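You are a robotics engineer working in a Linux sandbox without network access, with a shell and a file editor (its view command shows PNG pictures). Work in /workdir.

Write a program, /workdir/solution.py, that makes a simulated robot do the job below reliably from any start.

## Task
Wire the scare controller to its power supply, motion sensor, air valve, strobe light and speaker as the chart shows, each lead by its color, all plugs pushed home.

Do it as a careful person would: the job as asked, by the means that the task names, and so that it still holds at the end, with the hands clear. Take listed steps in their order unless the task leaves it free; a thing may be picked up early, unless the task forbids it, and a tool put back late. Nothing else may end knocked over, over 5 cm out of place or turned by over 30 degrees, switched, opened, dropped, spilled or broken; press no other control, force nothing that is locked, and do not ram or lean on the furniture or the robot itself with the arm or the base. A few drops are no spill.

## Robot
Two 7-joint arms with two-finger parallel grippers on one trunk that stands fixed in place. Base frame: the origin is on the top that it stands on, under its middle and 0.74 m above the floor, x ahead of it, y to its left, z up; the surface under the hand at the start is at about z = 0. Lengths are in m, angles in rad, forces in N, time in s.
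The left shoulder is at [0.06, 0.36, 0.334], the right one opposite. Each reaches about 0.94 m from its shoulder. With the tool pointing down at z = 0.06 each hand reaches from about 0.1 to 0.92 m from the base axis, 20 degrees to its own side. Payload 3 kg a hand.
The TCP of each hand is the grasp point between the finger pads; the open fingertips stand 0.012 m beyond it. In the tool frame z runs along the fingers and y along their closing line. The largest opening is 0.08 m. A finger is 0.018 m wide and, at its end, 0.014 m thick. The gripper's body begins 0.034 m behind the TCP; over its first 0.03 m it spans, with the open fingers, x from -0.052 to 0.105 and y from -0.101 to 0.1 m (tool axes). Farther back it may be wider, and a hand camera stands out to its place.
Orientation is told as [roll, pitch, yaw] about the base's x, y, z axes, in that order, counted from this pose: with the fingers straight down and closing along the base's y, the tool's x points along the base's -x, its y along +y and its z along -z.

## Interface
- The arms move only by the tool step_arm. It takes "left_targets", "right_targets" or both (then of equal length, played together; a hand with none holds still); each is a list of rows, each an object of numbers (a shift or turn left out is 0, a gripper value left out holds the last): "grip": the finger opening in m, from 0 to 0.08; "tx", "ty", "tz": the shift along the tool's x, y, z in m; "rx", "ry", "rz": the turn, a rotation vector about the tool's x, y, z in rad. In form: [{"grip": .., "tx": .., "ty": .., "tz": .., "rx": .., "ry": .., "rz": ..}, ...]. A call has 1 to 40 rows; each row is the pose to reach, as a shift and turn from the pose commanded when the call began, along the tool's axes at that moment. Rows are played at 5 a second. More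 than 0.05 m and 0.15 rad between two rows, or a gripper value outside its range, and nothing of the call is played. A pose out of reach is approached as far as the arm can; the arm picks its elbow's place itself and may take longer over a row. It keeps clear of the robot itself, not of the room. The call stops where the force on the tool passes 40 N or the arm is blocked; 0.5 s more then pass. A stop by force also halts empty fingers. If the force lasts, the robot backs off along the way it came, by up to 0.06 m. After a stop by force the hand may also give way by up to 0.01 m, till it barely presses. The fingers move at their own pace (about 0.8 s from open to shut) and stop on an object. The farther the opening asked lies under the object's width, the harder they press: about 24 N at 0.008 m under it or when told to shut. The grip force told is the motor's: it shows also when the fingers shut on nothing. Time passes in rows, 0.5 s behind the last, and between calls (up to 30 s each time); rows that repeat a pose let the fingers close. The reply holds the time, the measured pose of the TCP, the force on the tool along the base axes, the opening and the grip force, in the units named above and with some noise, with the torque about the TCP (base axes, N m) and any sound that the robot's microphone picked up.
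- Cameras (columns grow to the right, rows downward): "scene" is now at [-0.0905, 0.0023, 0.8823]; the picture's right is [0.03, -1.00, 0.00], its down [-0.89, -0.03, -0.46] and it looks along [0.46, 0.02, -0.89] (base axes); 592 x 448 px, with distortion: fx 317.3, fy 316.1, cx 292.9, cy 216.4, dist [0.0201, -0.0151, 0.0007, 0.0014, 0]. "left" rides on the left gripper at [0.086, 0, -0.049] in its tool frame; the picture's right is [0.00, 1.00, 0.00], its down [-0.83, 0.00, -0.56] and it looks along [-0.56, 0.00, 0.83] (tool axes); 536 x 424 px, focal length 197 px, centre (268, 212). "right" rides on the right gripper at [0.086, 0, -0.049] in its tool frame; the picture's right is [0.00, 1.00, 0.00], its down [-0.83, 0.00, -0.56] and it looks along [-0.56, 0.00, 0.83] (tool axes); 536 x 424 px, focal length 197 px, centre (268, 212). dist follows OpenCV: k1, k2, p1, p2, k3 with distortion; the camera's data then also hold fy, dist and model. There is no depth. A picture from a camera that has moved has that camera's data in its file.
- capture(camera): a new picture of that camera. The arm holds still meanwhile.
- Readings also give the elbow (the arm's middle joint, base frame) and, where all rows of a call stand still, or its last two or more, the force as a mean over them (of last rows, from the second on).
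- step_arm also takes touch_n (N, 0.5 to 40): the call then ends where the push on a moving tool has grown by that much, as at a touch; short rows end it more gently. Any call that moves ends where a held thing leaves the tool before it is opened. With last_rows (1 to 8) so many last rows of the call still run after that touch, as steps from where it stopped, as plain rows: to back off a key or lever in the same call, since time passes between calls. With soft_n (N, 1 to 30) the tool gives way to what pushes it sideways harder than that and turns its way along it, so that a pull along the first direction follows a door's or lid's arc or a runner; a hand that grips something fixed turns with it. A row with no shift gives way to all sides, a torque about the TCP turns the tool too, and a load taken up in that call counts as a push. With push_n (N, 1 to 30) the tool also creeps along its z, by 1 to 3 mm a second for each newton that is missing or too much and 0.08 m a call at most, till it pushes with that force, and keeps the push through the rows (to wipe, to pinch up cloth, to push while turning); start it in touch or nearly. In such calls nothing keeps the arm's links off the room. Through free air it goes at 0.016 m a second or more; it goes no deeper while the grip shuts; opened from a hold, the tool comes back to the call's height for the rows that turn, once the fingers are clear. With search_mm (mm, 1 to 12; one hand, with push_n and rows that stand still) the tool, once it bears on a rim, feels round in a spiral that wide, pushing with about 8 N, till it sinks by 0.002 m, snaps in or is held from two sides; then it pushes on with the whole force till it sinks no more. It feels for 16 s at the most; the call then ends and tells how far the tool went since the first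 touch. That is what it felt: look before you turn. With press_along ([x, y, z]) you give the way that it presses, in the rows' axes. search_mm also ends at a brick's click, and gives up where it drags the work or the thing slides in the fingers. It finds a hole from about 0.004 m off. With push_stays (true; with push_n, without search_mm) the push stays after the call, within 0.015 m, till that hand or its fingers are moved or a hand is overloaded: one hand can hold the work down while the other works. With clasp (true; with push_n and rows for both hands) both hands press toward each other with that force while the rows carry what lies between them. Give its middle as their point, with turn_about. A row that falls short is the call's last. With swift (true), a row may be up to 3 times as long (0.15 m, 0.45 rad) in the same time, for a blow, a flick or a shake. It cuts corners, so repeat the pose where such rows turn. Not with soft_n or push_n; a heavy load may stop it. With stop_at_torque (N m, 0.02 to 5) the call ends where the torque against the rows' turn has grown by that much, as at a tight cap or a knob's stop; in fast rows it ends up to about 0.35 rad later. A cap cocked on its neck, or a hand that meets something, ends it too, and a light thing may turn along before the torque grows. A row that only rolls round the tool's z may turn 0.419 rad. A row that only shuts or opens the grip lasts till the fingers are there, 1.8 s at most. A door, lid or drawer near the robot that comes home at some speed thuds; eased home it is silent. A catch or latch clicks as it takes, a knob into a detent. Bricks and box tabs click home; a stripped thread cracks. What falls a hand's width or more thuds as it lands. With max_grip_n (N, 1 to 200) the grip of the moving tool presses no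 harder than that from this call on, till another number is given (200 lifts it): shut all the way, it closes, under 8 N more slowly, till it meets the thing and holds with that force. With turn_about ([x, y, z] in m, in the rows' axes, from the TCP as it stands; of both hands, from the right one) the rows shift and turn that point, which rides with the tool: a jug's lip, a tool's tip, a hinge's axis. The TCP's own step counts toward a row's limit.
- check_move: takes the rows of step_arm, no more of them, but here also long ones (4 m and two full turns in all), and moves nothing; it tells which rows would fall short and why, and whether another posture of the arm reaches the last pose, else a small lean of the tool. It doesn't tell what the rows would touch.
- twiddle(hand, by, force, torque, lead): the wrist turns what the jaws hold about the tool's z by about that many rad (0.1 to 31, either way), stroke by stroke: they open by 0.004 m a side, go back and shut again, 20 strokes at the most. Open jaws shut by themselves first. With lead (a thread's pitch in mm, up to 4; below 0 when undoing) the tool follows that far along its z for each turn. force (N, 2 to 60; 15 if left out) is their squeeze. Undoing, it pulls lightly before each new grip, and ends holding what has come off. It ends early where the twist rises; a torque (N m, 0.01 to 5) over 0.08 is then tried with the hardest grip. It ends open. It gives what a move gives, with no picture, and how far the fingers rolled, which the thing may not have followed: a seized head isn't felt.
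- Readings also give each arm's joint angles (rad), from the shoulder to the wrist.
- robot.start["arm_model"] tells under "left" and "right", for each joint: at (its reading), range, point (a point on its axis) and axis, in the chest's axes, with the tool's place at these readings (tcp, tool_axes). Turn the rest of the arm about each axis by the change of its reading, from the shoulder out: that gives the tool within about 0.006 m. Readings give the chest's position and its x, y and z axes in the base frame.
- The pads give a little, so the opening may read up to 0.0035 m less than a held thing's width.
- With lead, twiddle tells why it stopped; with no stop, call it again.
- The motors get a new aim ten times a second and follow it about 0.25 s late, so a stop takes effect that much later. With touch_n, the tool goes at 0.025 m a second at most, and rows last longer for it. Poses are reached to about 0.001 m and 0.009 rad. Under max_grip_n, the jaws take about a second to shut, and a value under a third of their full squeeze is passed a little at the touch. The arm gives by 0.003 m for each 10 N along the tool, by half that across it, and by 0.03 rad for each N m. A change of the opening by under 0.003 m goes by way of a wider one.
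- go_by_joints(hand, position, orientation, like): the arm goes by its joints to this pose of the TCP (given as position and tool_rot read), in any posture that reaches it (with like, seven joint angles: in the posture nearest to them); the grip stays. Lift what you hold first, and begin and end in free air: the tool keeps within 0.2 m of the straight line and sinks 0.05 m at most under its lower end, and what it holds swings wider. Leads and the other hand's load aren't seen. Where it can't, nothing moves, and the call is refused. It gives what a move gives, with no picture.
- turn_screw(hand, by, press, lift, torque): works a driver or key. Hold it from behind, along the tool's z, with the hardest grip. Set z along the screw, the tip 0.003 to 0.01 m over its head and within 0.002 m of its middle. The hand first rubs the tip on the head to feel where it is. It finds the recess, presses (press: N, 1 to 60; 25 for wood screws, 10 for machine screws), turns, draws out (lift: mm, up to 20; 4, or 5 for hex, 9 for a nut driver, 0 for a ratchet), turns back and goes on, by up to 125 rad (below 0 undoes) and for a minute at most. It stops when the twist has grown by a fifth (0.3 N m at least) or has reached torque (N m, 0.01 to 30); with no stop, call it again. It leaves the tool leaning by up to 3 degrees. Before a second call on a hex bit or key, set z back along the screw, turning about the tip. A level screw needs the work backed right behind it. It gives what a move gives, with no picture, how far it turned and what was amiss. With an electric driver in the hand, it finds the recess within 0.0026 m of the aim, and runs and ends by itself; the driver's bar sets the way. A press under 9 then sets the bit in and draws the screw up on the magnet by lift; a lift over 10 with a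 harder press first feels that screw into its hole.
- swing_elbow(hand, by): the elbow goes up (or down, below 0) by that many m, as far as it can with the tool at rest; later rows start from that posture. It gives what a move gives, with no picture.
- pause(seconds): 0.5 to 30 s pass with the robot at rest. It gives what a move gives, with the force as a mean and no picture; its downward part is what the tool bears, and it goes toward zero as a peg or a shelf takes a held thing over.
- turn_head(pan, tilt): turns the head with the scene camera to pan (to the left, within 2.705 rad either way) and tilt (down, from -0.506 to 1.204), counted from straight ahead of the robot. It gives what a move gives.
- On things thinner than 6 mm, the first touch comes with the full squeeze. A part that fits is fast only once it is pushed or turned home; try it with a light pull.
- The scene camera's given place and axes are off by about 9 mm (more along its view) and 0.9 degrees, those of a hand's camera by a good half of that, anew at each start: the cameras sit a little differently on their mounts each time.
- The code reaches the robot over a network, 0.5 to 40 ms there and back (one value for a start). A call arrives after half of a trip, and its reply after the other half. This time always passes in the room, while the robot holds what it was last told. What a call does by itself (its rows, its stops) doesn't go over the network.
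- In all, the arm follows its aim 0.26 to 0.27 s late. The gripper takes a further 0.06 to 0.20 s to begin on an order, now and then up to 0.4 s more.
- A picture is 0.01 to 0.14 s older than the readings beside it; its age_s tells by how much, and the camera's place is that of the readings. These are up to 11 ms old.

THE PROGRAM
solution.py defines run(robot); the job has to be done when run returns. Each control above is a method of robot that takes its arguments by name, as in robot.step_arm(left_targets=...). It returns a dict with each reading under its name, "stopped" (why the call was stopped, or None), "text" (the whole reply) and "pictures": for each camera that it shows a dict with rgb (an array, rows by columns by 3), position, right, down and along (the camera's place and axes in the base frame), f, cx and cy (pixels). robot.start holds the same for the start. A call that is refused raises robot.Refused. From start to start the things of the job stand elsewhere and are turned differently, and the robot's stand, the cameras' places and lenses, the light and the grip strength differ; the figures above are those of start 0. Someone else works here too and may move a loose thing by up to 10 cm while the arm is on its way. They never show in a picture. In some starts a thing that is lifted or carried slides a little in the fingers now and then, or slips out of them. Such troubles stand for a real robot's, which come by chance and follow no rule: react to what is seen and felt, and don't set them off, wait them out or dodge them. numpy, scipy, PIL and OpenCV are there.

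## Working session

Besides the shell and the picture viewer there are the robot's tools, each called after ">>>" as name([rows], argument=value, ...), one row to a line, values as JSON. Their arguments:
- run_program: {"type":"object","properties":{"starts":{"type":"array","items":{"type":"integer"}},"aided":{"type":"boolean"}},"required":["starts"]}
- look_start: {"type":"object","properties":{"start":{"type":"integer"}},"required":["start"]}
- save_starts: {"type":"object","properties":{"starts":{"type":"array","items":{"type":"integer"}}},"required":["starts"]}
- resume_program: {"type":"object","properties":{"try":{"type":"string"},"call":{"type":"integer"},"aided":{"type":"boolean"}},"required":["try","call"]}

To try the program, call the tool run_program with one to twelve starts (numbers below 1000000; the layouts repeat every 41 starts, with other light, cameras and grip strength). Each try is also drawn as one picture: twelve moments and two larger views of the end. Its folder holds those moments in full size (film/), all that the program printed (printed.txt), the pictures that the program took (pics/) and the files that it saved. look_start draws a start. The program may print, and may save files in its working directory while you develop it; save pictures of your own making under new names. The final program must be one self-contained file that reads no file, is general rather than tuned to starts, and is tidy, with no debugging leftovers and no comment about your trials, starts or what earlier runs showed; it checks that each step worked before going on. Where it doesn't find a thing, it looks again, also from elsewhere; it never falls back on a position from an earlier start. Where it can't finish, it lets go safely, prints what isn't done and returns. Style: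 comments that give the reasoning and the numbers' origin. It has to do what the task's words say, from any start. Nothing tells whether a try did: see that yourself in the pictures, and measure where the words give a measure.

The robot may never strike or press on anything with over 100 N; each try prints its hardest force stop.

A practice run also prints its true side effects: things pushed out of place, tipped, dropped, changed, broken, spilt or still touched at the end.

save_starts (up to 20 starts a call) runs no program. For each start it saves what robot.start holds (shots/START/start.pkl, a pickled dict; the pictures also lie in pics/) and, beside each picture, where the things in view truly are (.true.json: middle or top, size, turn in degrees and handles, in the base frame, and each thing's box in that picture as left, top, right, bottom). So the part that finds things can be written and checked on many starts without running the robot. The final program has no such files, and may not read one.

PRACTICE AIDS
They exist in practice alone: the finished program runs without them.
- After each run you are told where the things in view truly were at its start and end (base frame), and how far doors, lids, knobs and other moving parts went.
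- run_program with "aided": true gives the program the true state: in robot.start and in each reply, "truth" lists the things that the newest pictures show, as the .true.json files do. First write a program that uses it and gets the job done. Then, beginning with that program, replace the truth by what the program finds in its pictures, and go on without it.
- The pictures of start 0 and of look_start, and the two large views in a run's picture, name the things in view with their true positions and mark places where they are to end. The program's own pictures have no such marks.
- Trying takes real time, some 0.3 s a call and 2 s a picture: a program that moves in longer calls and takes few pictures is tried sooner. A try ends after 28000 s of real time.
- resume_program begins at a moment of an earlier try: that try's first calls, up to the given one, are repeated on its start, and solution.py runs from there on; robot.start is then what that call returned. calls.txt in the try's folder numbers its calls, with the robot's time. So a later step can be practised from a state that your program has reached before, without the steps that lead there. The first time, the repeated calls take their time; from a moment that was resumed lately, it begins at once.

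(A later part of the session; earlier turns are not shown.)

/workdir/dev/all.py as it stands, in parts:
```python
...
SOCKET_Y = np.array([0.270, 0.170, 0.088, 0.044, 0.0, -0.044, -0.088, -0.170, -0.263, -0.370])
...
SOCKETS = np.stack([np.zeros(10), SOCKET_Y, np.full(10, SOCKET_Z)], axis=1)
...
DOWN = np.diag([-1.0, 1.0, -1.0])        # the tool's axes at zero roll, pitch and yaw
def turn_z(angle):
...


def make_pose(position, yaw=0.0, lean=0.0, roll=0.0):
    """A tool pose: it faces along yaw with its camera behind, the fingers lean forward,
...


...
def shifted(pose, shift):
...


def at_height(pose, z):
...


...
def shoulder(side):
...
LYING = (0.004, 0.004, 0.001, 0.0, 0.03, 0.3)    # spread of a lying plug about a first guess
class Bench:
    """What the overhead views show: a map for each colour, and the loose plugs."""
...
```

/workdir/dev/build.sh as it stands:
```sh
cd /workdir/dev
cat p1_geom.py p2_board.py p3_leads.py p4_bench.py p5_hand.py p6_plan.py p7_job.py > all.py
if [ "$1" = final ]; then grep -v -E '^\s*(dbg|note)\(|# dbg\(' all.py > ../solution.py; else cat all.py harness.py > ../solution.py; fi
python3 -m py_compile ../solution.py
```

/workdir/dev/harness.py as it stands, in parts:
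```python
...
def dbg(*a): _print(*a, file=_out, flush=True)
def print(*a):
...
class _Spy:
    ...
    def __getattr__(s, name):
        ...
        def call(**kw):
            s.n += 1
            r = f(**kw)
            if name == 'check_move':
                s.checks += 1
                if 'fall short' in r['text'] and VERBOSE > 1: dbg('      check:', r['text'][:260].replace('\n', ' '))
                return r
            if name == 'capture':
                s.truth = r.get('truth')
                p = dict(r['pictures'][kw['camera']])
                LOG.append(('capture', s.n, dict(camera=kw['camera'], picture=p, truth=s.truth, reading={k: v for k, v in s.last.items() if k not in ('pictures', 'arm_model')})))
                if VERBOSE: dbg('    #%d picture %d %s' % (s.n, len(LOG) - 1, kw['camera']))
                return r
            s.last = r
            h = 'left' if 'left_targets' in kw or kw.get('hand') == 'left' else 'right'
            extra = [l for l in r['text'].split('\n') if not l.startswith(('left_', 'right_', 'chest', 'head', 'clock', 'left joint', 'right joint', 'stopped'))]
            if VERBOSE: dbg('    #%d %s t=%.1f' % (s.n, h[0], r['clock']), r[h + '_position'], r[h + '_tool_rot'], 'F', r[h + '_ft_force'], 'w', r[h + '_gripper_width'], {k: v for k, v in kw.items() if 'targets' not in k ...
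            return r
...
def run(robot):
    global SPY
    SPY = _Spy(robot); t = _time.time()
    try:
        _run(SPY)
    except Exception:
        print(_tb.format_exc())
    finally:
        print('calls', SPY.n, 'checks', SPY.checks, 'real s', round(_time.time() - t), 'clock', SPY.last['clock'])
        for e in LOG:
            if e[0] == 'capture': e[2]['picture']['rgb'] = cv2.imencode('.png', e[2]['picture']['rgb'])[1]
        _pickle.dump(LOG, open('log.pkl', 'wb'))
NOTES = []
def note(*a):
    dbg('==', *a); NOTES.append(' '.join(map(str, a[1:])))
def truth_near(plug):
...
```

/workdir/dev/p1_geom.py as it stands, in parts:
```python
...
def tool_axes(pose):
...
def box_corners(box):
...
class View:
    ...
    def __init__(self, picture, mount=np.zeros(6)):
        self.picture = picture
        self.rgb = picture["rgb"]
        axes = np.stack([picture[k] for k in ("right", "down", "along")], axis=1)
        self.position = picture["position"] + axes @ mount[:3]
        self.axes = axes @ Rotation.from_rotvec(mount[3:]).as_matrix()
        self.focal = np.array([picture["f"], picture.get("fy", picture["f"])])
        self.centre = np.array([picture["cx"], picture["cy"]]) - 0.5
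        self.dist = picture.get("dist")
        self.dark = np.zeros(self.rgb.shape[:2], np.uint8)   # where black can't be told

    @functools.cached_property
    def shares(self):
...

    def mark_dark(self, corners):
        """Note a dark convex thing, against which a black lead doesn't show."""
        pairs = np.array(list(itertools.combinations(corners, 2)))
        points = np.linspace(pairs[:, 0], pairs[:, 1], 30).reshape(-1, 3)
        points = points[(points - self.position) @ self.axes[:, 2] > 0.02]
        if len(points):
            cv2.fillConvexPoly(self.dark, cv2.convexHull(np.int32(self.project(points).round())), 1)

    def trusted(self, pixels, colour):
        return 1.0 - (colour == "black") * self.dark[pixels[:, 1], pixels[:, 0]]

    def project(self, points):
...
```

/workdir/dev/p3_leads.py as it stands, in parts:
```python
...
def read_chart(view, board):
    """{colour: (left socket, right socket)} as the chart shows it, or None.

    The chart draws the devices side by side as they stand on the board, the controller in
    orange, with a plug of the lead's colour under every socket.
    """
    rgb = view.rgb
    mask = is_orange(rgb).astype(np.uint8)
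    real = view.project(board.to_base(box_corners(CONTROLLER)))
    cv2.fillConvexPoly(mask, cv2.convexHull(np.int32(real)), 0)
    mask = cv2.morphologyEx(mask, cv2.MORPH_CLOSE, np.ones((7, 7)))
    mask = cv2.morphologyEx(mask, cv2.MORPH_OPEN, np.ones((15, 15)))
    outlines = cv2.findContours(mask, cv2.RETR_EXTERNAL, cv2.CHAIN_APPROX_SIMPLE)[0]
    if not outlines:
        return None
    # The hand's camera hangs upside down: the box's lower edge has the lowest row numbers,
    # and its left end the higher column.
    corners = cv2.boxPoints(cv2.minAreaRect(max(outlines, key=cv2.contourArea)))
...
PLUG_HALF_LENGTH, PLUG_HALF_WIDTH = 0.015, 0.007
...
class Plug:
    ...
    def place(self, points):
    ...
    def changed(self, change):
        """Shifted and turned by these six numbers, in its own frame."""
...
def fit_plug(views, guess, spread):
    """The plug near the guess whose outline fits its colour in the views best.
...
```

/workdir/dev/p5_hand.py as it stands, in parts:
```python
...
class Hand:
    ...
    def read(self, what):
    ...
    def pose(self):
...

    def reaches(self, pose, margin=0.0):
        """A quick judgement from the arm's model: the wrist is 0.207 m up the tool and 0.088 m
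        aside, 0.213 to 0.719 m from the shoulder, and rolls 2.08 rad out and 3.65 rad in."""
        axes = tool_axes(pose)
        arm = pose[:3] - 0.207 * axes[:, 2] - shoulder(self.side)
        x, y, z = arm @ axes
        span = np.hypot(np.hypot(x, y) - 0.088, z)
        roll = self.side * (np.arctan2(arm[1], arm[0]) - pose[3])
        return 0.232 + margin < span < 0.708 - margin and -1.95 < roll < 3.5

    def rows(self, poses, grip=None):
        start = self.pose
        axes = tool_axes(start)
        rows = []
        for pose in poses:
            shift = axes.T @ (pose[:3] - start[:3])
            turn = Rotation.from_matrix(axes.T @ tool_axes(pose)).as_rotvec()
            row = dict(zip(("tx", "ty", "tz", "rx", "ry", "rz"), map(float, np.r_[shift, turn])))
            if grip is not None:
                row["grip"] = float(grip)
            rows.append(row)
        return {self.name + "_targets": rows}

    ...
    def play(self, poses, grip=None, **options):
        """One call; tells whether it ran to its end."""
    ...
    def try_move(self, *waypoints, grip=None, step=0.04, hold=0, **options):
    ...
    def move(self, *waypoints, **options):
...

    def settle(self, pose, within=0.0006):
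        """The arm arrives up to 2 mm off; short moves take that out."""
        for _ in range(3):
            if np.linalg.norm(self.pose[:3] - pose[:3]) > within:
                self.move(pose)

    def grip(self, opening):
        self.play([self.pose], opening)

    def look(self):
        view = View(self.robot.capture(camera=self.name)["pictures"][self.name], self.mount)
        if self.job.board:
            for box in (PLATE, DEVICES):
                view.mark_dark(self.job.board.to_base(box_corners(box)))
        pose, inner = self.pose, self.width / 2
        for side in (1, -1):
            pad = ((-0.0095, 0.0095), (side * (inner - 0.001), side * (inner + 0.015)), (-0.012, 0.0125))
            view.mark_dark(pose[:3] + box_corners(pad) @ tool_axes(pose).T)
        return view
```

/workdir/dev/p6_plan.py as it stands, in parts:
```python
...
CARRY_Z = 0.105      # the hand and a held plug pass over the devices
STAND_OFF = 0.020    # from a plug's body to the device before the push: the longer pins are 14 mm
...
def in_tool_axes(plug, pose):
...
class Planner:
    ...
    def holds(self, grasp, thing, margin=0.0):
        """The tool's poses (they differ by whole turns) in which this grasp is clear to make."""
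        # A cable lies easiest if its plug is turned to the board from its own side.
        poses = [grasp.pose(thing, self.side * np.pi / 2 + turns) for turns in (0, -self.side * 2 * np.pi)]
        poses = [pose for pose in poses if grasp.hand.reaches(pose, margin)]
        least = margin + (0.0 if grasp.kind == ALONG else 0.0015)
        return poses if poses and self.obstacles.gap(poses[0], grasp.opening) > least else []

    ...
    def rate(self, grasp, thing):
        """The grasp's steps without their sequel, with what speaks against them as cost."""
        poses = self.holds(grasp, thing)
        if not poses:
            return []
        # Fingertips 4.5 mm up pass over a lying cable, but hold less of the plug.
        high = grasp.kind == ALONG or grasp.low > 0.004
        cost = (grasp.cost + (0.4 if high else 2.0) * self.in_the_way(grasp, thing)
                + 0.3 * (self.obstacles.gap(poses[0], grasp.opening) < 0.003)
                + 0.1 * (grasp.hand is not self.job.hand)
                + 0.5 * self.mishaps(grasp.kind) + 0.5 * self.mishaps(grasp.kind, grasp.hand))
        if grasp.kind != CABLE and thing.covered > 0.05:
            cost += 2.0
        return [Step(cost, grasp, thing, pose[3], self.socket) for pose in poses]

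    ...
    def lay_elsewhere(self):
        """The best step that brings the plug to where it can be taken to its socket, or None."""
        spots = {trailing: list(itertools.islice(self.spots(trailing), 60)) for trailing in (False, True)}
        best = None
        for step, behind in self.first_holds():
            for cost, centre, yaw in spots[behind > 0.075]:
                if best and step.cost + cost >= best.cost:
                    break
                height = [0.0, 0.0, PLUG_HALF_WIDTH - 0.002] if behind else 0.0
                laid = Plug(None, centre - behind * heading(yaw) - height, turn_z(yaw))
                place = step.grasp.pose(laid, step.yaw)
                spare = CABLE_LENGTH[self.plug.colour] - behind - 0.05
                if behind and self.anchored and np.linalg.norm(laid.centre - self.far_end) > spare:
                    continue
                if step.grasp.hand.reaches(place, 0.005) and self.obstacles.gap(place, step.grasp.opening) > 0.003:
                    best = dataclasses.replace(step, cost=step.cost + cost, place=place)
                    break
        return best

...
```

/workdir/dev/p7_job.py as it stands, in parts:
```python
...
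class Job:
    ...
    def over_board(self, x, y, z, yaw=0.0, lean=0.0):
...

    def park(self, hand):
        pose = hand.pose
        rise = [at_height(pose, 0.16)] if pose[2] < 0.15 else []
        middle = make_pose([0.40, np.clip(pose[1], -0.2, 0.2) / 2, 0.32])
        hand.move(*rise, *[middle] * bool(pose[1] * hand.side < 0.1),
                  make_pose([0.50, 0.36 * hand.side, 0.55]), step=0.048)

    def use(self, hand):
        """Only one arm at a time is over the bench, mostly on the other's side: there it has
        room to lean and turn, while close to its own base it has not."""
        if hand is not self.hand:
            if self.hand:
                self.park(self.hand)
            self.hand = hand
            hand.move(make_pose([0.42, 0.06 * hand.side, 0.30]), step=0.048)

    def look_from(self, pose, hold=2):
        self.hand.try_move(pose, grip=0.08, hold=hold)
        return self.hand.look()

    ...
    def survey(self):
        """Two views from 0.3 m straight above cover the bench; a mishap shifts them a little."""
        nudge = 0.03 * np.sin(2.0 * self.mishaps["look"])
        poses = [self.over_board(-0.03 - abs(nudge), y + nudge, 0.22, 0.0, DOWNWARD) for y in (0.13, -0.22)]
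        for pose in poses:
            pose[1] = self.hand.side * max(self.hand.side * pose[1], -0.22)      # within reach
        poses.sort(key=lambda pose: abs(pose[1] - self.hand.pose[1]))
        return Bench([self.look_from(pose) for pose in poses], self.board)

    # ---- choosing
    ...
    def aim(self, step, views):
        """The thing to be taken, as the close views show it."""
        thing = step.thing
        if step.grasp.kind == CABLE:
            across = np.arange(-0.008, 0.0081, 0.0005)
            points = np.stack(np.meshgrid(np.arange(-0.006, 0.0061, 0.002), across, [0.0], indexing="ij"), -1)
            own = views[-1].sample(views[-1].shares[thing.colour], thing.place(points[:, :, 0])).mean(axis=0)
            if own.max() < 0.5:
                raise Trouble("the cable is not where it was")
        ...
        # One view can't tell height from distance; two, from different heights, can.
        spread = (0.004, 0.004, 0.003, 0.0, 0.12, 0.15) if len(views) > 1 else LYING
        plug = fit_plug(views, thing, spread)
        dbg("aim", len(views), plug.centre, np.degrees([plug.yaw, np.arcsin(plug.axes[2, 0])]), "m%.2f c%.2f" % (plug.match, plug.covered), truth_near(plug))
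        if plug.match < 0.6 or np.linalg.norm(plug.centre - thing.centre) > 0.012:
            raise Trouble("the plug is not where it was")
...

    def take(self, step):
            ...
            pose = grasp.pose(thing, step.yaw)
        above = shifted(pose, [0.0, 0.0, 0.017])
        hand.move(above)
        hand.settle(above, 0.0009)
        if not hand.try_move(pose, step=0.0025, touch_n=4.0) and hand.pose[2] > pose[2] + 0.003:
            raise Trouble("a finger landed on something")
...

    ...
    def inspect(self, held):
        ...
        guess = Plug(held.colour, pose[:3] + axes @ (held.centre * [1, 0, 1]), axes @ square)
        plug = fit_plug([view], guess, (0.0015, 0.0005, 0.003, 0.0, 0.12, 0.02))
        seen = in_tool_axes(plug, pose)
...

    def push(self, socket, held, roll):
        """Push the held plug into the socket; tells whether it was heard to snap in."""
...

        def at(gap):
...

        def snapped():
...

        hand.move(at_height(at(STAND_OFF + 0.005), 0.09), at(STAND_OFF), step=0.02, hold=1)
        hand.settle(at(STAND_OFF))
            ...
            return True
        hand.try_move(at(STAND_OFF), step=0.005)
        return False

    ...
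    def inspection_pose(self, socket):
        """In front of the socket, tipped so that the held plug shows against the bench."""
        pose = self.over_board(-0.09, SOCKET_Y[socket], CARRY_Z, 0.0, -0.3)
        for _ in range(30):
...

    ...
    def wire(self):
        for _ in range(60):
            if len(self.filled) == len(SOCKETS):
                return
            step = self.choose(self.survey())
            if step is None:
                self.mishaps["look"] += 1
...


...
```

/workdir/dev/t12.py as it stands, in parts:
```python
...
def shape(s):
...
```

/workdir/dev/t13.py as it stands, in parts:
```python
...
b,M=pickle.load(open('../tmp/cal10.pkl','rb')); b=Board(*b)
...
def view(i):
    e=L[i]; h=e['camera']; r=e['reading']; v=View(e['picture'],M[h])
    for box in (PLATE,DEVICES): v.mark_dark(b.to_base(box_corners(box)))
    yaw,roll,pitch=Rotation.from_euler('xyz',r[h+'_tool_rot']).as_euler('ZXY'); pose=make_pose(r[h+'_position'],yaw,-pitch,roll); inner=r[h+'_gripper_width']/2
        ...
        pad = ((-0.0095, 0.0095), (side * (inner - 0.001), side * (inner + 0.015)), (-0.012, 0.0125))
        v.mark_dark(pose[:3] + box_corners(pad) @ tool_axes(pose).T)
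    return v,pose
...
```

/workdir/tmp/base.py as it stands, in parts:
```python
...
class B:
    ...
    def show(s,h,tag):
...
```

View /workdir/tmp/a.png

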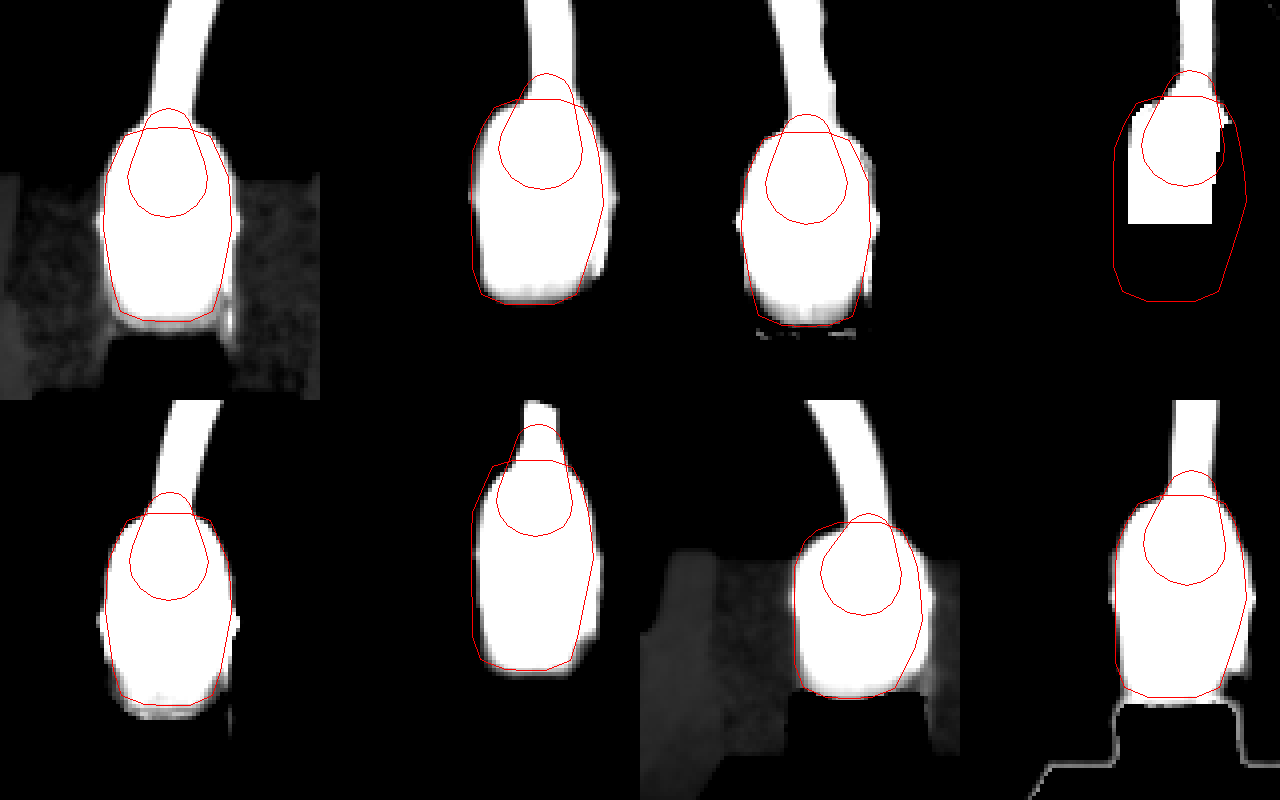

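```bash
cd /workdir/dev; python3 - <<'E'
s=open('p1_geom.py').read()
s=s.replace('''        self.dark = np.zeros(self.rgb.shape[:2], np.uint8)   # where black can't be told
''','''        self.dark = np.zeros(self.rgb.shape[:2], np.uint8)   # where black can't be told
        self.pads = np.zeros_like(self.dark)                 # they mirror any plug's colour
''')
s=s.replace('''    def mark_dark(self, corners):
        """Note a dark convex thing, against which a black lead doesn't show."""
''','''    def mark(self, mask, corners):
        """Draw a convex thing into one of the masks."""
''')
s=s.replace("cv2.fillConvexPoly(self.dark, cv2","cv2.fillConvexPoly(mask, cv2")
s=s.replace('''        return 1.0 - (colour == "black") * self.dark[pixels[:, 1], pixels[:, 0]]
''','''        return 1.0 - (self.dark if colour == "black" else self.pads)[pixels[:, 1], pixels[:, 0]]
''')
open('p1_geom.py','w').write(s)
s=open('p5_hand.py').read()
s=s.replace("view.mark_dark(self.job.board","view.mark(view.dark, self.job.board")
s=s.replace('''            view.mark_dark(pose[:3] + box_corners(pad) @ tool_axes(pose).T)
''','''            view.mark(view.pads, pose[:3] + box_corners(pad) @ tool_axes(pose).T)
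        view.dark |= view.pads
''')
open('p5_hand.py','w').write(s)
s=open('t13.py').read()
s=s.replace("v.mark_dark(b.to","v.mark(v.dark,b.to").replace("v.mark_dark(pose[:3] + box_corners(pad) @ tool_axes(pose).T)","v.mark(v.pads,pose[:3] + box_corners(pad) @ tool_axes(pose).T)\n    v.dark|=v.pads")
open('t13.py','w').write(s)
E
bash build.sh; python3 t14.py
```

```text
20 blu l [-1.7  0.   9.8] 58 x -0.3 z  1.5 p  3.3 m0.95 | x  2.9 z -0.2 p -2.4 m0.93 | x -1.8 z  1.8 p  2.7 m0.95
21 blu l [-1.   0.   9.8] 61 x -0.1 z  1.7 p  2.8 m0.95 | x  1.8 z  1.2 p  3.8 m0.95 | x -1.6 z  2.0 p  2.1 m0.95
30 blu l [-2.1  0.  12.6] 58 x -0.4 z  1.7 p  3.4 m0.95 | x  1.9 z  1.0 p  2.8 m0.94 | x -1.8 z  2.0 p  2.8 m0.95
31 blu l [ 4.  0. 18.] 4 x  0.1 z -0.1 p -2.1 m0.96 | x  0.3 z -0.2 p -3.0 m0.96 | x -0.4 z -0.2 p -1.1 m0.96
36 blu l [-3.1  0.  12.9] 54 x -0.0 z  1.6 p  2.9 m0.94 | x  2.9 z  0.2 p -2.4 m0.91 | x -1.5 z  1.8 p  2.4 m0.94
37 blu l [ 3.1  0.  17.6] 3 x  0.1 z -1.1 p -2.5 m0.96 | x  0.4 z -1.2 p -1.5 m0.96 | x -0.2 z -0.9 p -1.7 m0.96
48 yel r [1.6 0.  7.1] 59 x  0.3 z -1.3 p -3.6 m0.95 | x  2.4 z -1.8 p -3.3 m0.95 | x -1.6 z -0.7 p -3.9 m0.95
49 yel r [2.2 0.  6.9] 59 x  0.1 z -1.1 p -2.4 m0.96 | x  2.4 z -1.6 p -1.8 m0.96 | x -1.8 z -0.6 p -2.8 m0.96
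54 yel l [-1.1  0.   8.8] 58 x  0.3 z -0.9 p -1.2 m0.94 | x  2.9 z -2.1 p -4.5 m0.93 | x -1.2 z -0.4 p -0.7 m0.94
55 yel l [-1.   0.   8.3] 63 x  0.1 z -0.4 p  0.2 m0.96 | x  1.9 z -0.8 p  1.2 m0.96 | x -1.4 z  0.0 p -0.5 m0.96
60 yel r [-0.1  0.   7.9] 58 x  0.3 z -1.1 p -2.5 m0.95 | x  2.1 z -1.6 p -2.1 m0.94 | x -1.2 z -0.8 p -2.9 m0.94
61 yel r [-0.2  0.   8.2] 59 x  0.3 z -0.6 p -2.3 m0.95 | x  2.2 z -1.1 p -1.9 m0.95 | x -1.2 z -0.2 p -2.5 m0.95
66 yel r [3.4 0.  4.4] 48 x -0.5 z -2.2 p -2.6 m0.81 | x  1.8 z -6.1 p -8.6 m0.00 | x -1.9 z -2.4 p -5.4 m0.42
67 yel r [3.7 0.  4.6] 46 x -0.1 z -2.2 p -4.2 m0.22 | x  1.8 z -6.1 p -8.6 m0.00 | x -2.6 z -0.9 p  2.0 m0.88
72 bla r [2.  0.  7.4] 59 x  0.5 z  1.2 p  0.6 m0.97 | x  2.4 z -5.0 p -9.2 m0.96 | x -1.3 z  6.1 p  8.1 m0.97
73 bla r [2.4 0.  8.2] 59 x  0.7 z  1.3 p -0.3 m0.96 | x  2.6 z -4.6 p-10.1 m0.95 | x -1.0 z  6.4 p  7.4 m0.97
104 gre l [-1.5  0.  11.5] 58 x  0.2 z  1.2 p  1.4 m0.95 | x  2.9 z  0.0 p -1.7 m0.94 | x -1.3 z  1.5 p  0.6 m0.95
105 gre l [-1.6  0.  11.5] 59 x  0.1 z  0.0 p -0.4 m0.96 | x  2.1 z -0.4 p  0.4 m0.96 | x -1.3 z  0.3 p -1.1 m0.96
114 gre l [ 1.1  0.  10.3] 58 x -0.0 z  0.5 p  0.8 m0.96 | x  1.8 z  0.3 p  2.2 m0.95 | x -1.5 z  0.9 p  0.4 m0.96
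115 gre l [ 5.8  0.  14.6] 10 x  1.1 z  0.4 p  0.5 m0.96 | x  1.4 z  0.3 p -0.7 m0.96 | x  0.5 z  0.3 p  1.3 m0.96
144 gre r [-0.7  0.  14.1] 63 x  0.3 z -0.1 p -2.1 m0.96 | x  1.8 z -0.6 p -1.3 m0.96 | x -1.0 z  0.4 p -2.7 m0.96
171 gre l [-1.1  0.   9.6] 49 x  0.0 z -0.2 p -0.1 m0.88 | x  1.8 z -6.1 p -8.6 m0.00 | x -2.2 z  0.7 p  3.8 m0.93
172 gre l [-1.2  0.   9.5] 49 x  0.1 z -0.1 p -0.1 m0.89 | x  1.8 z -6.1 p -8.6 m0.00 | x -2.2 z  0.8 p  3.9 m0.92
179 blu l [-1.   0.  11.5] 55 x  0.0 z  1.6 p  1.7 m0.93 | x  3.0 z  0.3 p -3.0 m0.90 | x -0.9 z  2.0 p  2.4 m0.93
180 blu l [ 3.7  0.  14.6] 6 x  0.2 z -0.8 p -2.8 m0.96 | x  0.6 z -0.8 p -3.6 m0.97 | x -0.2 z -0.8 p -1.4 m0.96
185 blu l [-4.5  0.  10.1] 56 x  0.0 z  1.1 p  0.9 m0.94 | x  2.4 z  0.2 p -2.1 m0.92 | x -1.2 z  1.3 p  0.2 m0.94
186 blu l [ 1.8  0.  14.8] 3 x -1.8 z -4.3 p  7.0 m0.96 | x -1.6 z -4.4 p  8.3 m0.96 | x -2.1 z -4.0 p  4.6 m0.96
205 blu l [-3.5  0.   9.5] 58 x  0.3 z  1.1 p  1.1 m0.94 | x  3.0 z -0.1 p -2.6 m0.92 | x -1.1 z  1.3 p  0.2 m0.94
206 blu l [-3.3  0.   8.5] 61 x  0.0 z  0.3 p  0.7 m0.95 | x  1.8 z -0.0 p  1.9 m0.94 | x -1.3 z  0.6 p  0.1 m0.94
215 yel l [-3.2  0.   6.4] 54 x -0.2 z -2.9 p -4.1 m0.87 | x  2.2 z -3.5 p -5.2 m0.81 | x -0.8 z -2.9 p -5.6 m0.77
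216 yel l [-2.6  0.   6.8] 54 x  0.0 z -1.7 p -2.1 m0.91 | x  2.4 z -2.5 p -4.5 m0.86 | x -0.4 z -2.1 p -5.7 m0.79
229 yel r [2.  0.  9.8] 56 x  0.3 z -0.7 p -2.1 m0.93 | x  2.2 z -1.2 p -1.8 m0.93 | x -1.5 z -0.3 p -2.4 m0.93
230 yel r [1.8 0.  8.9] 56 x  0.7 z -1.2 p -2.1 m0.94 | x  2.6 z -1.8 p -2.6 m0.93 | x -1.6 z -0.7 p -2.5 m0.94
245 blu r [-2.   0.   8.7] 53 x  0.0 z -0.5 p -2.7 m0.95 | x  2.2 z -1.1 p -3.7 m0.94 | x -1.8 z -0.2 p -2.9 m0.95
246 blu r [-1.2  0.   7.2] 61 x  0.2 z -0.5 p -1.4 m0.98 | x  2.1 z -1.0 p -0.6 m0.97 | x -1.4 z -0.1 p -1.7 m0.98
251 red r [1.5 0.  8.1] 58 x  0.1 z  1.0 p  0.8 m0.97 | x  2.2 z  0.6 p  1.4 m0.97 | x -1.9 z  1.5 p  0.2 m0.97
252 red r [1.4 0.  8.6] 61 x  0.2 z  1.1 p  0.3 m0.97 | x  1.9 z  0.7 p  1.2 m0.97 | x -1.1 z  1.5 p -0.2 m0.97
259 red l [-0.9  0.  12.4] 58 x -0.1 z  0.3 p  0.1 m0.97 | x  1.6 z -0.1 p  1.0 m0.96 | x -1.5 z  0.6 p -0.5 m0.97
260 red l [ 2.1  0.  15.2] 28 x -1.5 z  0.7 p  2.6 m0.00 | x  0.6 z  1.0 p  3.0 m0.00 | x -2.2 z  5.1 p  8.6 m0.00
```

```bash
cd /workdir/dev; grep -n -A12 "step 1166.9" ../runs/010_start0/log.txt | head -0; awk '/step 1166.9/,/step 1204.1/' ../runs/010_start0/log.txt | cut -c1-330 | tail -24; grep -n "go_by_joints" -r ../runs/*/calls.txt | head
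```

```text
    #675 r t=1178.9 [0.1932, 0.0396, 0.0501] [0.001, -0.26, 0.904] F [0.0, 0.6, -0.3] w 0.0278   hardest press of base, trunk or arm so far: 81 N stops so far: 5, the hardest at 40 N
    #676 picture 143 right
aim 2 [0.1948 0.0427 0.0041] [49.0599 21.8868] m0.81 c0.03 ERR [-0.7  0.1 -2. ] tilt 90/68 yaw -36.0
    #677 r t=1180.3 [0.193, 0.0404, 0.0349] [-0.003, -0.26, 0.853] F [0.5, 0.7, -0.1] w 0.0278   hardest press of base, trunk or arm so far: 81 N stops so far: 5, the hardest at 40 N
    #678 r t=1182.2 [0.1925, 0.0394, 0.021] [-0.003, -0.26, 0.853] F [-0.9, 1.2, -0.5] w 0.0278 {'touch_n': 4.0}  hardest press of base, trunk or arm so far: 81 N stops so far: 5, the hardest at 40 N
    #679 r t=1183.4 [0.1924, 0.0395, 0.021] [0.002, -0.267, 0.852] F [0.9, -0.2, -0.1] w 0.0134   hardest press of base, trunk or arm so far: 81 N stops so far: 5, the hardest at 40 N
    #680 r t=1184.7 [0.1822, 0.0279, 0.1054] [0.002, -0.267, 0.853] F [-0.9, -0.4, -0.4] w 0.0134   hardest press of base, trunk or arm so far: 81 N stops so far: 5, the hardest at 40 N
    #681 r t=1187.2 [0.3628, 0.0457, 0.1026] [-0.007, 0.302, 0.004] F [-1.1, 0.0, 0.1] w 0.0134   hardest press of base, trunk or arm so far: 81 N stops so far: 5, the hardest at 40 N
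    #682 picture 144 right
held [-0.0002  0.0003  0.0146] -6.588583333603883 -> [-0.0015  0.001   0.0142] 8.398813139557847 m0.90 c0.00 ERR [0.8 0.7 0.1] tilt 63/116 yaw 176.0
    #683 r t=1189.3 [0.4129, 0.0451, 0.056] [0.005, -0.145, -0.006] F [-0.9, -1.0, -0.1] w 0.0134   hardest press of base, trunk or arm so far: 81 N stops so far: 5, the hardest at 40 N
    #684 r t=1190.1 [0.4128, 0.0453, 0.0573] [-0.003, -0.147, -0.004] F [-0.3, -0.9, 0.3] w 0.0134   hardest press of base, trunk or arm so far: 81 N stops so far: 5, the hardest at 40 N
    #685 r t=1190.8 [0.4116, 0.0441, 0.0557] [-0.004, -0.146, 0.005] F [-0.2, -0.6, -0.1] w 0.0134   hardest press of base, trunk or arm so far: 81 N stops so far: 5, the hardest at 40 N
    #686 r t=1191.6 [0.4131, 0.044, 0.0554] [0.005, -0.147, -0.004] F [0.8, -0.9, 0.8] w 0.0134   hardest press of base, trunk or arm so far: 81 N stops so far: 5, the hardest at 40 N
    #687 r t=1196.1 [0.4333, 0.0448, 0.0554] [0.0, -0.14, 0.0] F [-9.2, -2.4, 0.0] w 0.0131 {'touch_n': 16.0}  heard: snap hardest press of base, trunk or arm so far: 81 N stops so far: 5, the hardest at 40 N
pushed [-0.6821 -0.3086  0.4747] True
    #688 r t=1198.0 [0.4333, 0.0448, 0.0553] [0.0, -0.14, -0.002] F [-0.2, 1.2, -1.7] w 0.0262   hardest press of base, trunk or arm so far: 81 N stops so far: 5, the hardest at 40 N
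    #689 r t=1199.2 [0.4352, 0.0465, 0.1217] [0.002, -0.148, 0.0] F [-0.9, -0.1, 0.2] w 0.0262   hardest press of base, trunk or arm so far: 81 N stops so far: 5, the hardest at 40 N
    #690 r t=1201.3 [0.4223, 0.1742, 0.2185] [-0.007, 0.593, -0.003] F [1.2, 0.3, -0.2] w 0.0799   hardest press of base, trunk or arm so far: 81 N stops so far: 5, the hardest at 40 N
    #691 picture 145 right
    #692 r t=1204.1 [0.419, -0.176, 0.2189] [0.003, 0.597, 0.0] F [-1.0, -0.2, -0.7] w 0.0799   hardest press of base, trunk or arm so far: 81 N stops so far: 5, the hardest at 40 N
    #693 picture 146 right
option green 9 [ 0.2625 -0.3147  0.0075] -24 m0.84 c0.00 (np.float64(2.66), 'along', 'left', array([ 0.2916, -0.353 ,  0.0222, -1.9853,  0.25  ,  0.    ]))
== step 1204.1 green 9 along left move 2.66
```

```bash
cd /workdir/dev; python3 - <<'E'
s=open('p5_hand.py').read()
a=s.index("    def reaches"); b=s.index("    def rows")
s=s[:a]+'''    def span(self, pose):
        """From the shoulder to the wrist, which lies 0.207 m up the tool and 0.088 m aside."""
        axes = tool_axes(pose)
        x, y, z = (pose[:3] - 0.207 * axes[:, 2] - shoulder(self.side)) @ axes
        return np.hypot(np.hypot(x, y) - 0.088, z)

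    def roll(self, pose):
        """About how far the last joint is turned in."""
        arm = pose[:3] - 0.207 * tool_axes(pose)[:, 2] - shoulder(self.side)
        return self.side * (np.arctan2(arm[1], arm[0]) - pose[3])

    def reaches(self, pose, margin=0.0):
        """A quick judgement from the arm's model.  The elbow's range gives spans of 0.213 to
        0.719 m, but under 0.25 m the arm swings its elbow out; it rolls from -2.08 to 3.65 rad."""
        return 0.25 + margin < self.span(pose) < 0.708 - margin and -1.9 < self.roll(pose) < 3.4

'''+s[b:]
a=s.index("    def settle"); b=s.index("    def grip")
s=s[:a]+'''    def travel(self, pose):
        """Go to a pose high over the bench and arrive with the elbow upright.  Left to
        itself, the elbow wanders from move to move, and in time it would meet the wall."""
        if self.pose[2] < 0.15:
            self.move(at_height(self.pose, 0.16))
        inward = -self.roll(make_pose(pose[:3]))
        turn = Rotation.from_matrix(tool_axes(pose) @ DOWN).as_euler("xyz")
        try:
            self.job.reading = self.robot.go_by_joints(
                hand=self.name, position=pose[:3].tolist(), orientation=turn.tolist(),
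                like=[inward, 0.3, 0.0, 1.9, 0.0, 1.2, inward])
            self.yaw = pose[3]
        except self.robot.Refused:
            dbg("go_by_joints refused")
            self.move(pose)

'''+s[b:]
open('p5_hand.py','w').write(s)

s=open('p6_plan.py').read()
s=s.replace('''        poses = [pose for pose in poses if grasp.hand.reaches(pose, margin)]
''','''        poses = [pose for pose in poses if grasp.hand.reaches(pose, margin)
                 and grasp.hand.reaches(at_height(pose, CARRY_Z), margin)]
''')
s=s.replace('''                + 0.1 * (grasp.hand is not self.job.hand)
''','''                + 0.1 * (grasp.hand is not self.job.hand) + 0.5 * (grasp.hand.span(poses[0]) < 0.3)
''')
s=s.replace("if step.grasp.hand.reaches(place, 0.005) and","if step.grasp.hand.reaches(place, 0.02) and")
open('p6_plan.py','w').write(s)

s=open('p7_job.py').read()
a=s.index("    def park"); b=s.index("    def look_from")
s=s[:a]+'''    def park(self, hand):
        if hand.pose[1] * hand.side < 0.0:
            hand.travel(make_pose([0.42, 0.06 * hand.side, 0.30]))
        hand.travel(make_pose([0.50, 0.33 * hand.side, 0.55]))

    def use(self, hand):
        """Only one arm at a time is over the bench, mostly on the other's side: there it has
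        room to lean and turn, while close to its own base it has not."""
        if hand is not self.hand:
            if self.hand:
                self.park(self.hand)
            self.hand = hand
            hand.travel(make_pose([0.42, 0.06 * hand.side, 0.30]))

'''+s[b:]
s=s.replace('''        return Bench([self.look_from(pose) for pose in poses], self.board)
''','''        self.hand.travel(poses[0])
        return Bench([self.look_from(pose) for pose in poses], self.board)
''')
s=s.replace('''        spread = (0.004, 0.004, 0.003, 0.0, 0.12, 0.15) if len(views) > 1 else LYING
        plug = fit_plug(views, thing, spread)
''','''        spread = (0.003, 0.003, 0.002, 0.2, 0.1, 0.1) if len(views) > 1 else LYING
        plug = fit_plug(views, Plug(thing.colour, [*thing.centre[:2], 0.0075], turn_z(thing.yaw)), spread)
        roll = np.arctan2(plug.axes[2, 1], plug.axes[2, 2])
        plug = plug.changed([0.0, 0.0, 0.0, -roll, 0.0, 0.0])    # it goes in at any roll
''')
s=s.replace('''        above = shifted(pose, [0.0, 0.0, 0.017])
        hand.move(above)
        hand.settle(above, 0.0009)
''','''        hand.move(shifted(pose, [0.0, 0.0, 0.017]))
''')
a=s.index("        plug = fit_plug([view], guess"); b=s.index("    def push")
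s=s[:a]+'''        plug = fit_plug([view], guess, (0.002, 0.0005, 0.003, 0.2, 0.12, 0.02))
        plug = plug.changed([0.0, 0.0, 0.0, -np.arctan2(plug.axes[2, 1], plug.axes[2, 2]), 0.0, 0.0])
        dbg("held", held.centre, np.degrees(tip), "prior", truth_near(guess), "seen", truth_near(plug), "m%.2f" % plug.match)
        # This view from behind is good to 1.5 mm and 4 degrees.  What was seen on the bench is
        # better than that, and stands unless the plug has plainly slipped.
        pin = [PLUG_HALF_LENGTH + 0.006, 0.0, 0.0]
        slipped = (abs((plug.place(pin) - guess.place(pin)) @ guess.axes[:, 2]) > 0.0022
                   or abs(plug.axes[:, 0] @ guess.axes[:, 2]) > 0.1)
        if slipped and plug.match > 0.7:
            note("slipped")
            guess = plug
        return in_tool_axes(guess, pose)

'''+s[b:]
a=s.index("        hand.move(at_height(at(STAND_OFF + 0.005)"); b=s.index("        hand.try_move(at(STAND_OFF), step=0.005)")
s=s[:a]+'''        # The joints stop a little beyond their aim, so the hand ends 1 mm off, each time in the
        # same way if it goes on in the same direction: it closes in along the pin, in stages.
        hand.move(at_height(at(0.04), 0.09), at(0.04), at(0.03), step=0.02)
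        hand.move(at(STAND_OFF))
        # The pin slides in freely; a firm push on the rim would tip the plug in the fingers.
        if hand.try_move(at(0.005), step=0.002, touch_n=5.0):
            dbg("entered", (at(0.005)[:3] - hand.pose[:3]) * 1000)
            hand.try_move(at(-0.005), step=0.002, touch_n=16.0)
        dbg("pushed", (at(0)[:3] - hand.pose[:3]) * 1000, snapped())
        if snapped():
            return True
        hand.play([hand.pose] * 5, push_n=15.0, search_mm=6.0,
                  press_along=[float(v) for v in forward @ tool_axes(hand.pose)])
        note("searched", (at(0)[:3] - hand.pose[:3]) * 1000, snapped())
        if snapped():
            return True
'''+s[b:]
s=s.replace("self.over_board(-0.09, SOCKET_Y[socket], CARRY_Z, 0.0, -0.3)","self.over_board(-0.11, SOCKET_Y[socket], CARRY_Z, 0.0, -0.5)")
s=s.replace('''            if len(self.filled) == len(SOCKETS):
                return
''','''            if len(self.filled) == len(SOCKETS):
                return
            if enough(self): return  # dbg(
''')
open('p7_job.py','w').write(s)

s=open('harness.py').read()
s=s.replace('''(r['stopped'] or '')[:110], ' '.join(extra)[:230])''','''(r['stopped'] or '')[:110], ' '.join(extra)[:230], ('J %s' % r[h + '_joint angles']) if name == 'go_by_joints' else '')''')
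s=s.replace("'stopped'))]","'stopped', 'hardest', 'stops so far'))]")
s=s.replace("        print('calls'","        _print('; '.join(NOTES)[-1500:])\n        print('calls'")
s=s.replace("NOTES.append(' '.join(map(str, a[1:])))","NOTES.append(' '.join(map(str, a[2:-1] if a[0] == 'step' else a)))")
s+='''LIMIT = 700
def enough(job):
    return job.reading['clock'] > LIMIT
'''
open('harness.py','w').write(s)
E
bash build.sh
```

```text
(no output)
```

>>> run_program(starts=[0,20,5], aided=true)

```text
start 0: the program ran to its end; ended at 720 s after 501 calls; force stops 0; side effects: none; picture: runs/011_start0/film.png
truly, at the start (base frame, m): yellow lead middle [0.351, 0.044, 0.003]; yellow plug middle [0.368, 0.283, 0.007], turned 176.0 degrees; yellow plug middle [0.334, -0.195, 0.007], turned -3.0 degrees; black lead middle [0.275, -0.066, 0.004]; black plug middle [0.232, 0.166, 0.007], turned -173.0 degrees; black plug middle [0.342, -0.293, 0.007], turned 15.0 degrees; green lead middle [0.225, 0.061, 0.003]; green plug middle [0.262, 0.333, 0.007], turned -8.0 degrees; green plug middle [0.186, -0.211, 0.007], turned 172.0 degrees; blue lead middle [0.393, -0.106, 0.003]; blue plug middle [0.419, 0.128, 0.007], turned -15.0 degrees; blue plug middle [0.402, -0.343, 0.007], turned 6.0 degrees; red lead middle [0.284, -0.103, 0.003]; red plug middle [0.284, 0.133, 0.007], turned 2.0 degrees; red plug middle [0.285, -0.339, 0.007], turned 0.0 degrees; wiring chart middle [0.675, -0.006, 0.133], turned -89.0 degrees
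truly, at the end (base frame, m): yellow lead middle [0.25, -0.011, 0.006]; yellow plug middle [0.337, 0.192, 0.007], turned -30.0 degrees; yellow plug middle [0.324, -0.192, 0.007], turned -121.0 degrees; black lead middle [0.273, -0.068, 0.004]; black plug middle [0.232, 0.166, 0.007], turned -159.0 degrees; black plug middle [0.342, -0.294, 0.007], turned 23.0 degrees; green lead middle [0.236, 0.05, 0.003]; green plug middle [0.26, 0.323, 0.007], turned -8.0 degrees; green plug middle [0.215, -0.222, 0.007], turned -9.0 degrees; blue lead middle [0.393, -0.106, 0.003]; blue plug middle [0.419, 0.128, 0.007], turned -15.0 degrees; blue plug middle [0.402, -0.343, 0.007], turned 6.0 degrees; red lead middle [0.288, -0.123, 0.003]; red plug middle [0.278, 0.113, 0.007], turned -3.0 degrees; red plug middle [0.306, -0.359, 0.007], turned -2.0 degrees
e plug is not where it was
black lead: the plug is not where it was
black lead: the plug is not where it was
black lead: the plug is not where it was
black lead: the plug is not where it was
red lead: the plug is not where it was
red lead: the plug is not where it was
red lead: the plug is not where it was
red lead: the plug is not where it was
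green lead: the plug is not where it was
green lead: the plug is not where it was
green lead: the plug is not where it was
green lead: the arm can't make that move
green lead: the plug is not where it was
green lead: the plug is not where it was
green lead: the arm can't make that move
green lead: the plug is not where it was
blue lead: the plug is not where it was
blue lead: the plug is not where it was
blue lead: the plug is not where it was
blue lead: the plug is not where it was
yellow lead: the plug is not where it was
yellow lead: the plug is not where it was
yellow lead: the plug is not where it was
yellow lead: the plug is not where it was
black lead: the plug is not where it was
black lead: the plug is not where it was
black lead: the plug is not where it was
black lead: the plug is not where it was
red lead: the plug is not where it was
red lead: the plug is not where it was
red lead: the plug is not where it was
red lead: the plug is not where it was
Sockets still empty: [0, 1, 2, 3, 4, 5, 6, 7, 8, 9]
blue 8 along left move; blue 8 along left move; blue 8 along left move; blue 5 along right move; yellow 1 along right move; yellow 1 along right move; yellow 1 along right move; yellow 1 along right move; black 0 across right in; black 3 across left in; black 3 across left in; black 0 across right in; red 7 across left in; red 7 across left in; red 7 across left in; red 7 along left move; green 9 across left in; green 9 across left in; green 9 across left in; green 9 along left move; green 4 along right move; green 9 across left in; green 9 cable left move; green 4 reversed right move; green 4 along right move; blue 8 along left move; blue 5 along right move; blue 8 along left move; blue 5 along right move; yellow 1 cable right move; yellow 1 across right in; yellow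 1 across right in; yellow 2 across left in; yellow 1 across right in; black 0 along right move; black 0 across right in; black 3 across left in; black 3 along left move; red 7 across left in; red 7 along left move; red 7 cable left move; red 7 across left in; red 6 across right in; red 7 cable left move
calls 501 checks 44 real s 800 clock 720.2

start 20: the program ran to its end; ended at 721 s after 497 calls; force stops 0; side effects: none; picture: runs/011_start20/film.png
truly, at the start (base frame, m): yellow lead middle [0.376, 0.043, 0.003]; yellow plug middle [0.379, 0.283, 0.007], turned 179.0 degrees; yellow plug middle [0.37, -0.197, 0.007], turned 0.0 degrees; black lead middle [0.323, -0.158, 0.004]; black plug middle [0.287, 0.076, 0.007], turned -108.0 degrees; black plug middle [0.345, -0.395, 0.007], turned -172.0 degrees; green lead middle [0.306, 0.132, 0.003]; green plug middle [0.343, 0.404, 0.007], turned -8.0 degrees; green plug middle [0.267, -0.141, 0.007], turned 172.0 degrees; blue lead middle [0.398, -0.073, 0.003]; blue plug middle [0.4, 0.165, 0.007], turned -179.0 degrees; blue plug middle [0.389, -0.311, 0.007], turned 4.0 degrees; red lead middle [0.298, -0.07, 0.003]; red plug middle [0.325, 0.165, 0.007], turned -5.0 degrees; red plug middle [0.278, -0.306, 0.007], turned -6.0 degrees; wiring chart middle [0.68, 0.139, 0.133], turned -90.0 degrees
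truly, at the end (base frame, m): yellow lead middle [0.376, 0.043, 0.003]; yellow plug middle [0.379, 0.283, 0.007], turned 179.0 degrees; yellow plug middle [0.37, -0.197, 0.007], turned 0.0 degrees; black lead middle [0.323, -0.158, 0.004]; black plug middle [0.287, 0.076, 0.007], turned -108.0 degrees; black plug middle [0.345, -0.395, 0.007], turned -172.0 degrees; green lead middle [0.298, 0.133, 0.003]; green plug middle [0.306, 0.407, 0.007], turned -2.0 degrees; green plug middle [0.267, -0.14, 0.007], turned 173.0 degrees; blue lead middle [0.398, -0.073, 0.003]; blue plug middle [0.4, 0.165, 0.007], turned -179.0 degrees; blue plug middle [0.389, -0.311, 0.007], turned 4.0 degrees; red lead middle [0.298, -0.07, 0.003]; red plug middle [0.325, 0.165, 0.007], turned -5.0 degrees; red plug middle [0.278, -0.306, 0.007], turned -6.0 degrees
t was
black lead: the plug is not where it was
black lead: the plug is not where it was
black lead: the plug is not where it was
green lead: the plug is not where it was
green lead: the plug is not where it was
green lead: the plug is not where it was
green lead: the plug is not where it was
red lead: the plug is not where it was
red lead: the plug is not where it was
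red lead: the plug is not where it was
red lead: the plug is not where it was
red lead: the plug is not where it was
red lead: the plug is not where it was
red lead: the plug is not where it was
red lead: the plug is not where it was
blue lead: the plug is not where it was
blue lead: the plug is not where it was
blue lead: the plug is not where it was
blue lead: the plug is not where it was
yellow lead: the plug is not where it was
yellow lead: the plug is not where it was
yellow lead: the plug is not where it was
yellow lead: the plug is not where it was
black lead: the plug is not where it was
black lead: the plug is not where it was
black lead: the plug is not where it was
black lead: the plug is not where it was
green lead: the plug is not where it was
green lead: the plug is not where it was
green lead: the plug is not where it was
green lead: the plug is not where it was
green lead: the plug is not where it was
green lead: the plug is not where it was
Sockets still empty: [0, 1, 2, 3, 4, 5, 6, 7, 8, 9]
blue 5 along right move; blue 8 along left move; blue 5 along right move; blue 8 along left move; yellow 1 along right move; yellow 1 along right move; yellow 1 along right move; yellow 1 along right move; black 0 across right in; black 3 across left in; black 0 across right in; black 3 across left in; green 9 across left in; green 4 across right in; green 4 across right in; green 9 across left in; red 7 across left in; red 6 across right in; red 7 across left in; red 6 across right in; red 7 across left in; red 6 across right in; red 6 along right move; red 7 along left move; blue 5 along right move; blue 8 along left move; blue 5 along right move; blue 8 along left move; yellow 1 along right move; yellow 1 along right move; yellow 2 along left move; yellow 2 along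 left move; black 0 along right move; black 0 across right in; black 3 across left in; black 0 along right move; green 9 along left move; green 9 across left in; green 4 across right in; green 9 along left move; green 9 across left in; green 4 across right in; green 4 cable right move
calls 497 checks 43 real s 758 clock 720.9

start 5: the program ran to its end; ended at 714 s after 495 calls; force stops 0; side effects: none; picture: runs/011_start5/film.png
truly, at the start (base frame, m): yellow lead middle [0.431, 0.147, 0.003]; yellow plug middle [0.431, 0.387, 0.007], turned 0.0 degrees; yellow plug middle [0.431, -0.093, 0.007], turned 179.0 degrees; black lead middle [0.196, -0.094, 0.003]; black plug middle [0.154, 0.14, 0.007], turned 10.0 degrees; black plug middle [0.236, -0.328, 0.007], turned -170.0 degrees; green lead middle [0.304, 0.052, 0.003]; green plug middle [0.33, 0.326, 0.007], turned -6.0 degrees; green plug middle [0.275, -0.221, 0.007], turned 174.0 degrees; blue lead middle [0.378, -0.15, 0.003]; blue plug middle [0.396, 0.087, 0.007], turned 175.0 degrees; blue plug middle [0.353, -0.386, 0.007], turned -9.0 degrees; red lead middle [0.415, -0.001, 0.003]; red plug middle [0.409, 0.237, 0.007], turned 0.0 degrees; red plug middle [0.419, -0.238, 0.007], turned 0.0 degrees; wiring chart middle [0.685, 0.033, 0.133], turned -91.0 degrees
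truly, at the end (base frame, m): yellow lead middle [0.431, 0.147, 0.003]; yellow plug middle [0.431, 0.387, 0.007], turned 0.0 degrees; yellow plug middle [0.431, -0.093, 0.007], turned 179.0 degrees; black lead middle [0.232, -0.078, 0.003]; black plug middle [0.216, 0.156, 0.007], turned -168.0 degrees; black plug middle [0.233, -0.315, 0.007], turned -175.0 degrees; green lead middle [0.319, 0.049, 0.003]; green plug middle [0.329, 0.323, 0.007], turned -5.0 degrees; green plug middle [0.305, -0.225, 0.007], turned -7.0 degrees; blue lead middle [0.378, -0.15, 0.003]; blue plug middle [0.396, 0.087, 0.007], turned 175.0 degrees; blue plug middle [0.353, -0.386, 0.007], turned -9.0 degrees; red lead middle [0.415, -0.001, 0.003]; red plug middle [0.409, 0.237, 0.007], turned 0.0 degrees; red plug middle [0.419, -0.238, 0.007], turned 0.0 degrees
is not where it was
blue lead: the plug is not where it was
blue lead: the plug is not where it was
blue lead: the plug is not where it was
blue lead: the plug is not where it was
green lead: the plug is not where it was
green lead: the plug is not where it was
green lead: the plug is not where it was
green lead: the plug is not where it was
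black lead: the plug is not where it was
black lead: the plug is not where it was
black lead: the plug is not where it was
black lead: the plug is not where it was
black lead: the plug is not where it was
black lead: the plug is not where it was
black lead: the plug is not where it was
black lead: the plug is not where it was
yellow lead: the plug is not where it was
yellow lead: the plug is not where it was
yellow lead: the plug is not where it was
yellow lead: the plug is not where it was
red lead: the plug is not where it was
red lead: the plug is not where it was
red lead: the plug is not where it was
red lead: the plug is not where it was
blue lead: the plug is not where it was
blue lead: the plug is not where it was
blue lead: the plug is not where it was
blue lead: the plug is not where it was
green lead: the plug is not where it was
green lead: the plug is not where it was
green lead: the plug is not where it was
green lead: the plug is not where it was
Sockets still empty: [0, 1, 2, 3, 4, 5, 6, 7, 8, 9]
yellow 2 along right move; yellow 2 along left move; yellow 2 along left move; yellow 2 along left move; red 7 along left move; red 7 along left move; red 7 along left move; red 7 along left move; blue 8 along left move; blue 8 along left move; blue 8 along left move; blue 8 across left in; green 9 across left in; green 9 across left in; green 9 across left in; green 9 along left move; black 0 across right in; black 0 across right in; black 0 along right move; black 0 across right in; black 0 along right move; black 3 along left move; black 0 cable right move; black 0 across right in; black 0 cable right move; black 0 across right in; yellow 2 along left move; yellow 2 along left move; yellow 2 along left move; yellow 2 along left move; red 7 along left move; red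 6 along right move; red 6 along right move; red 7 along left move; blue 8 along left move; blue 5 along right move; blue 5 along right move; blue 8 across left in; green 9 across left in; green 9 along left move; green 9 cable left move; green 9 across left in; green 9 cable left move; green 4 across right in
calls 495 checks 44 real s 773 clock 714.4
```

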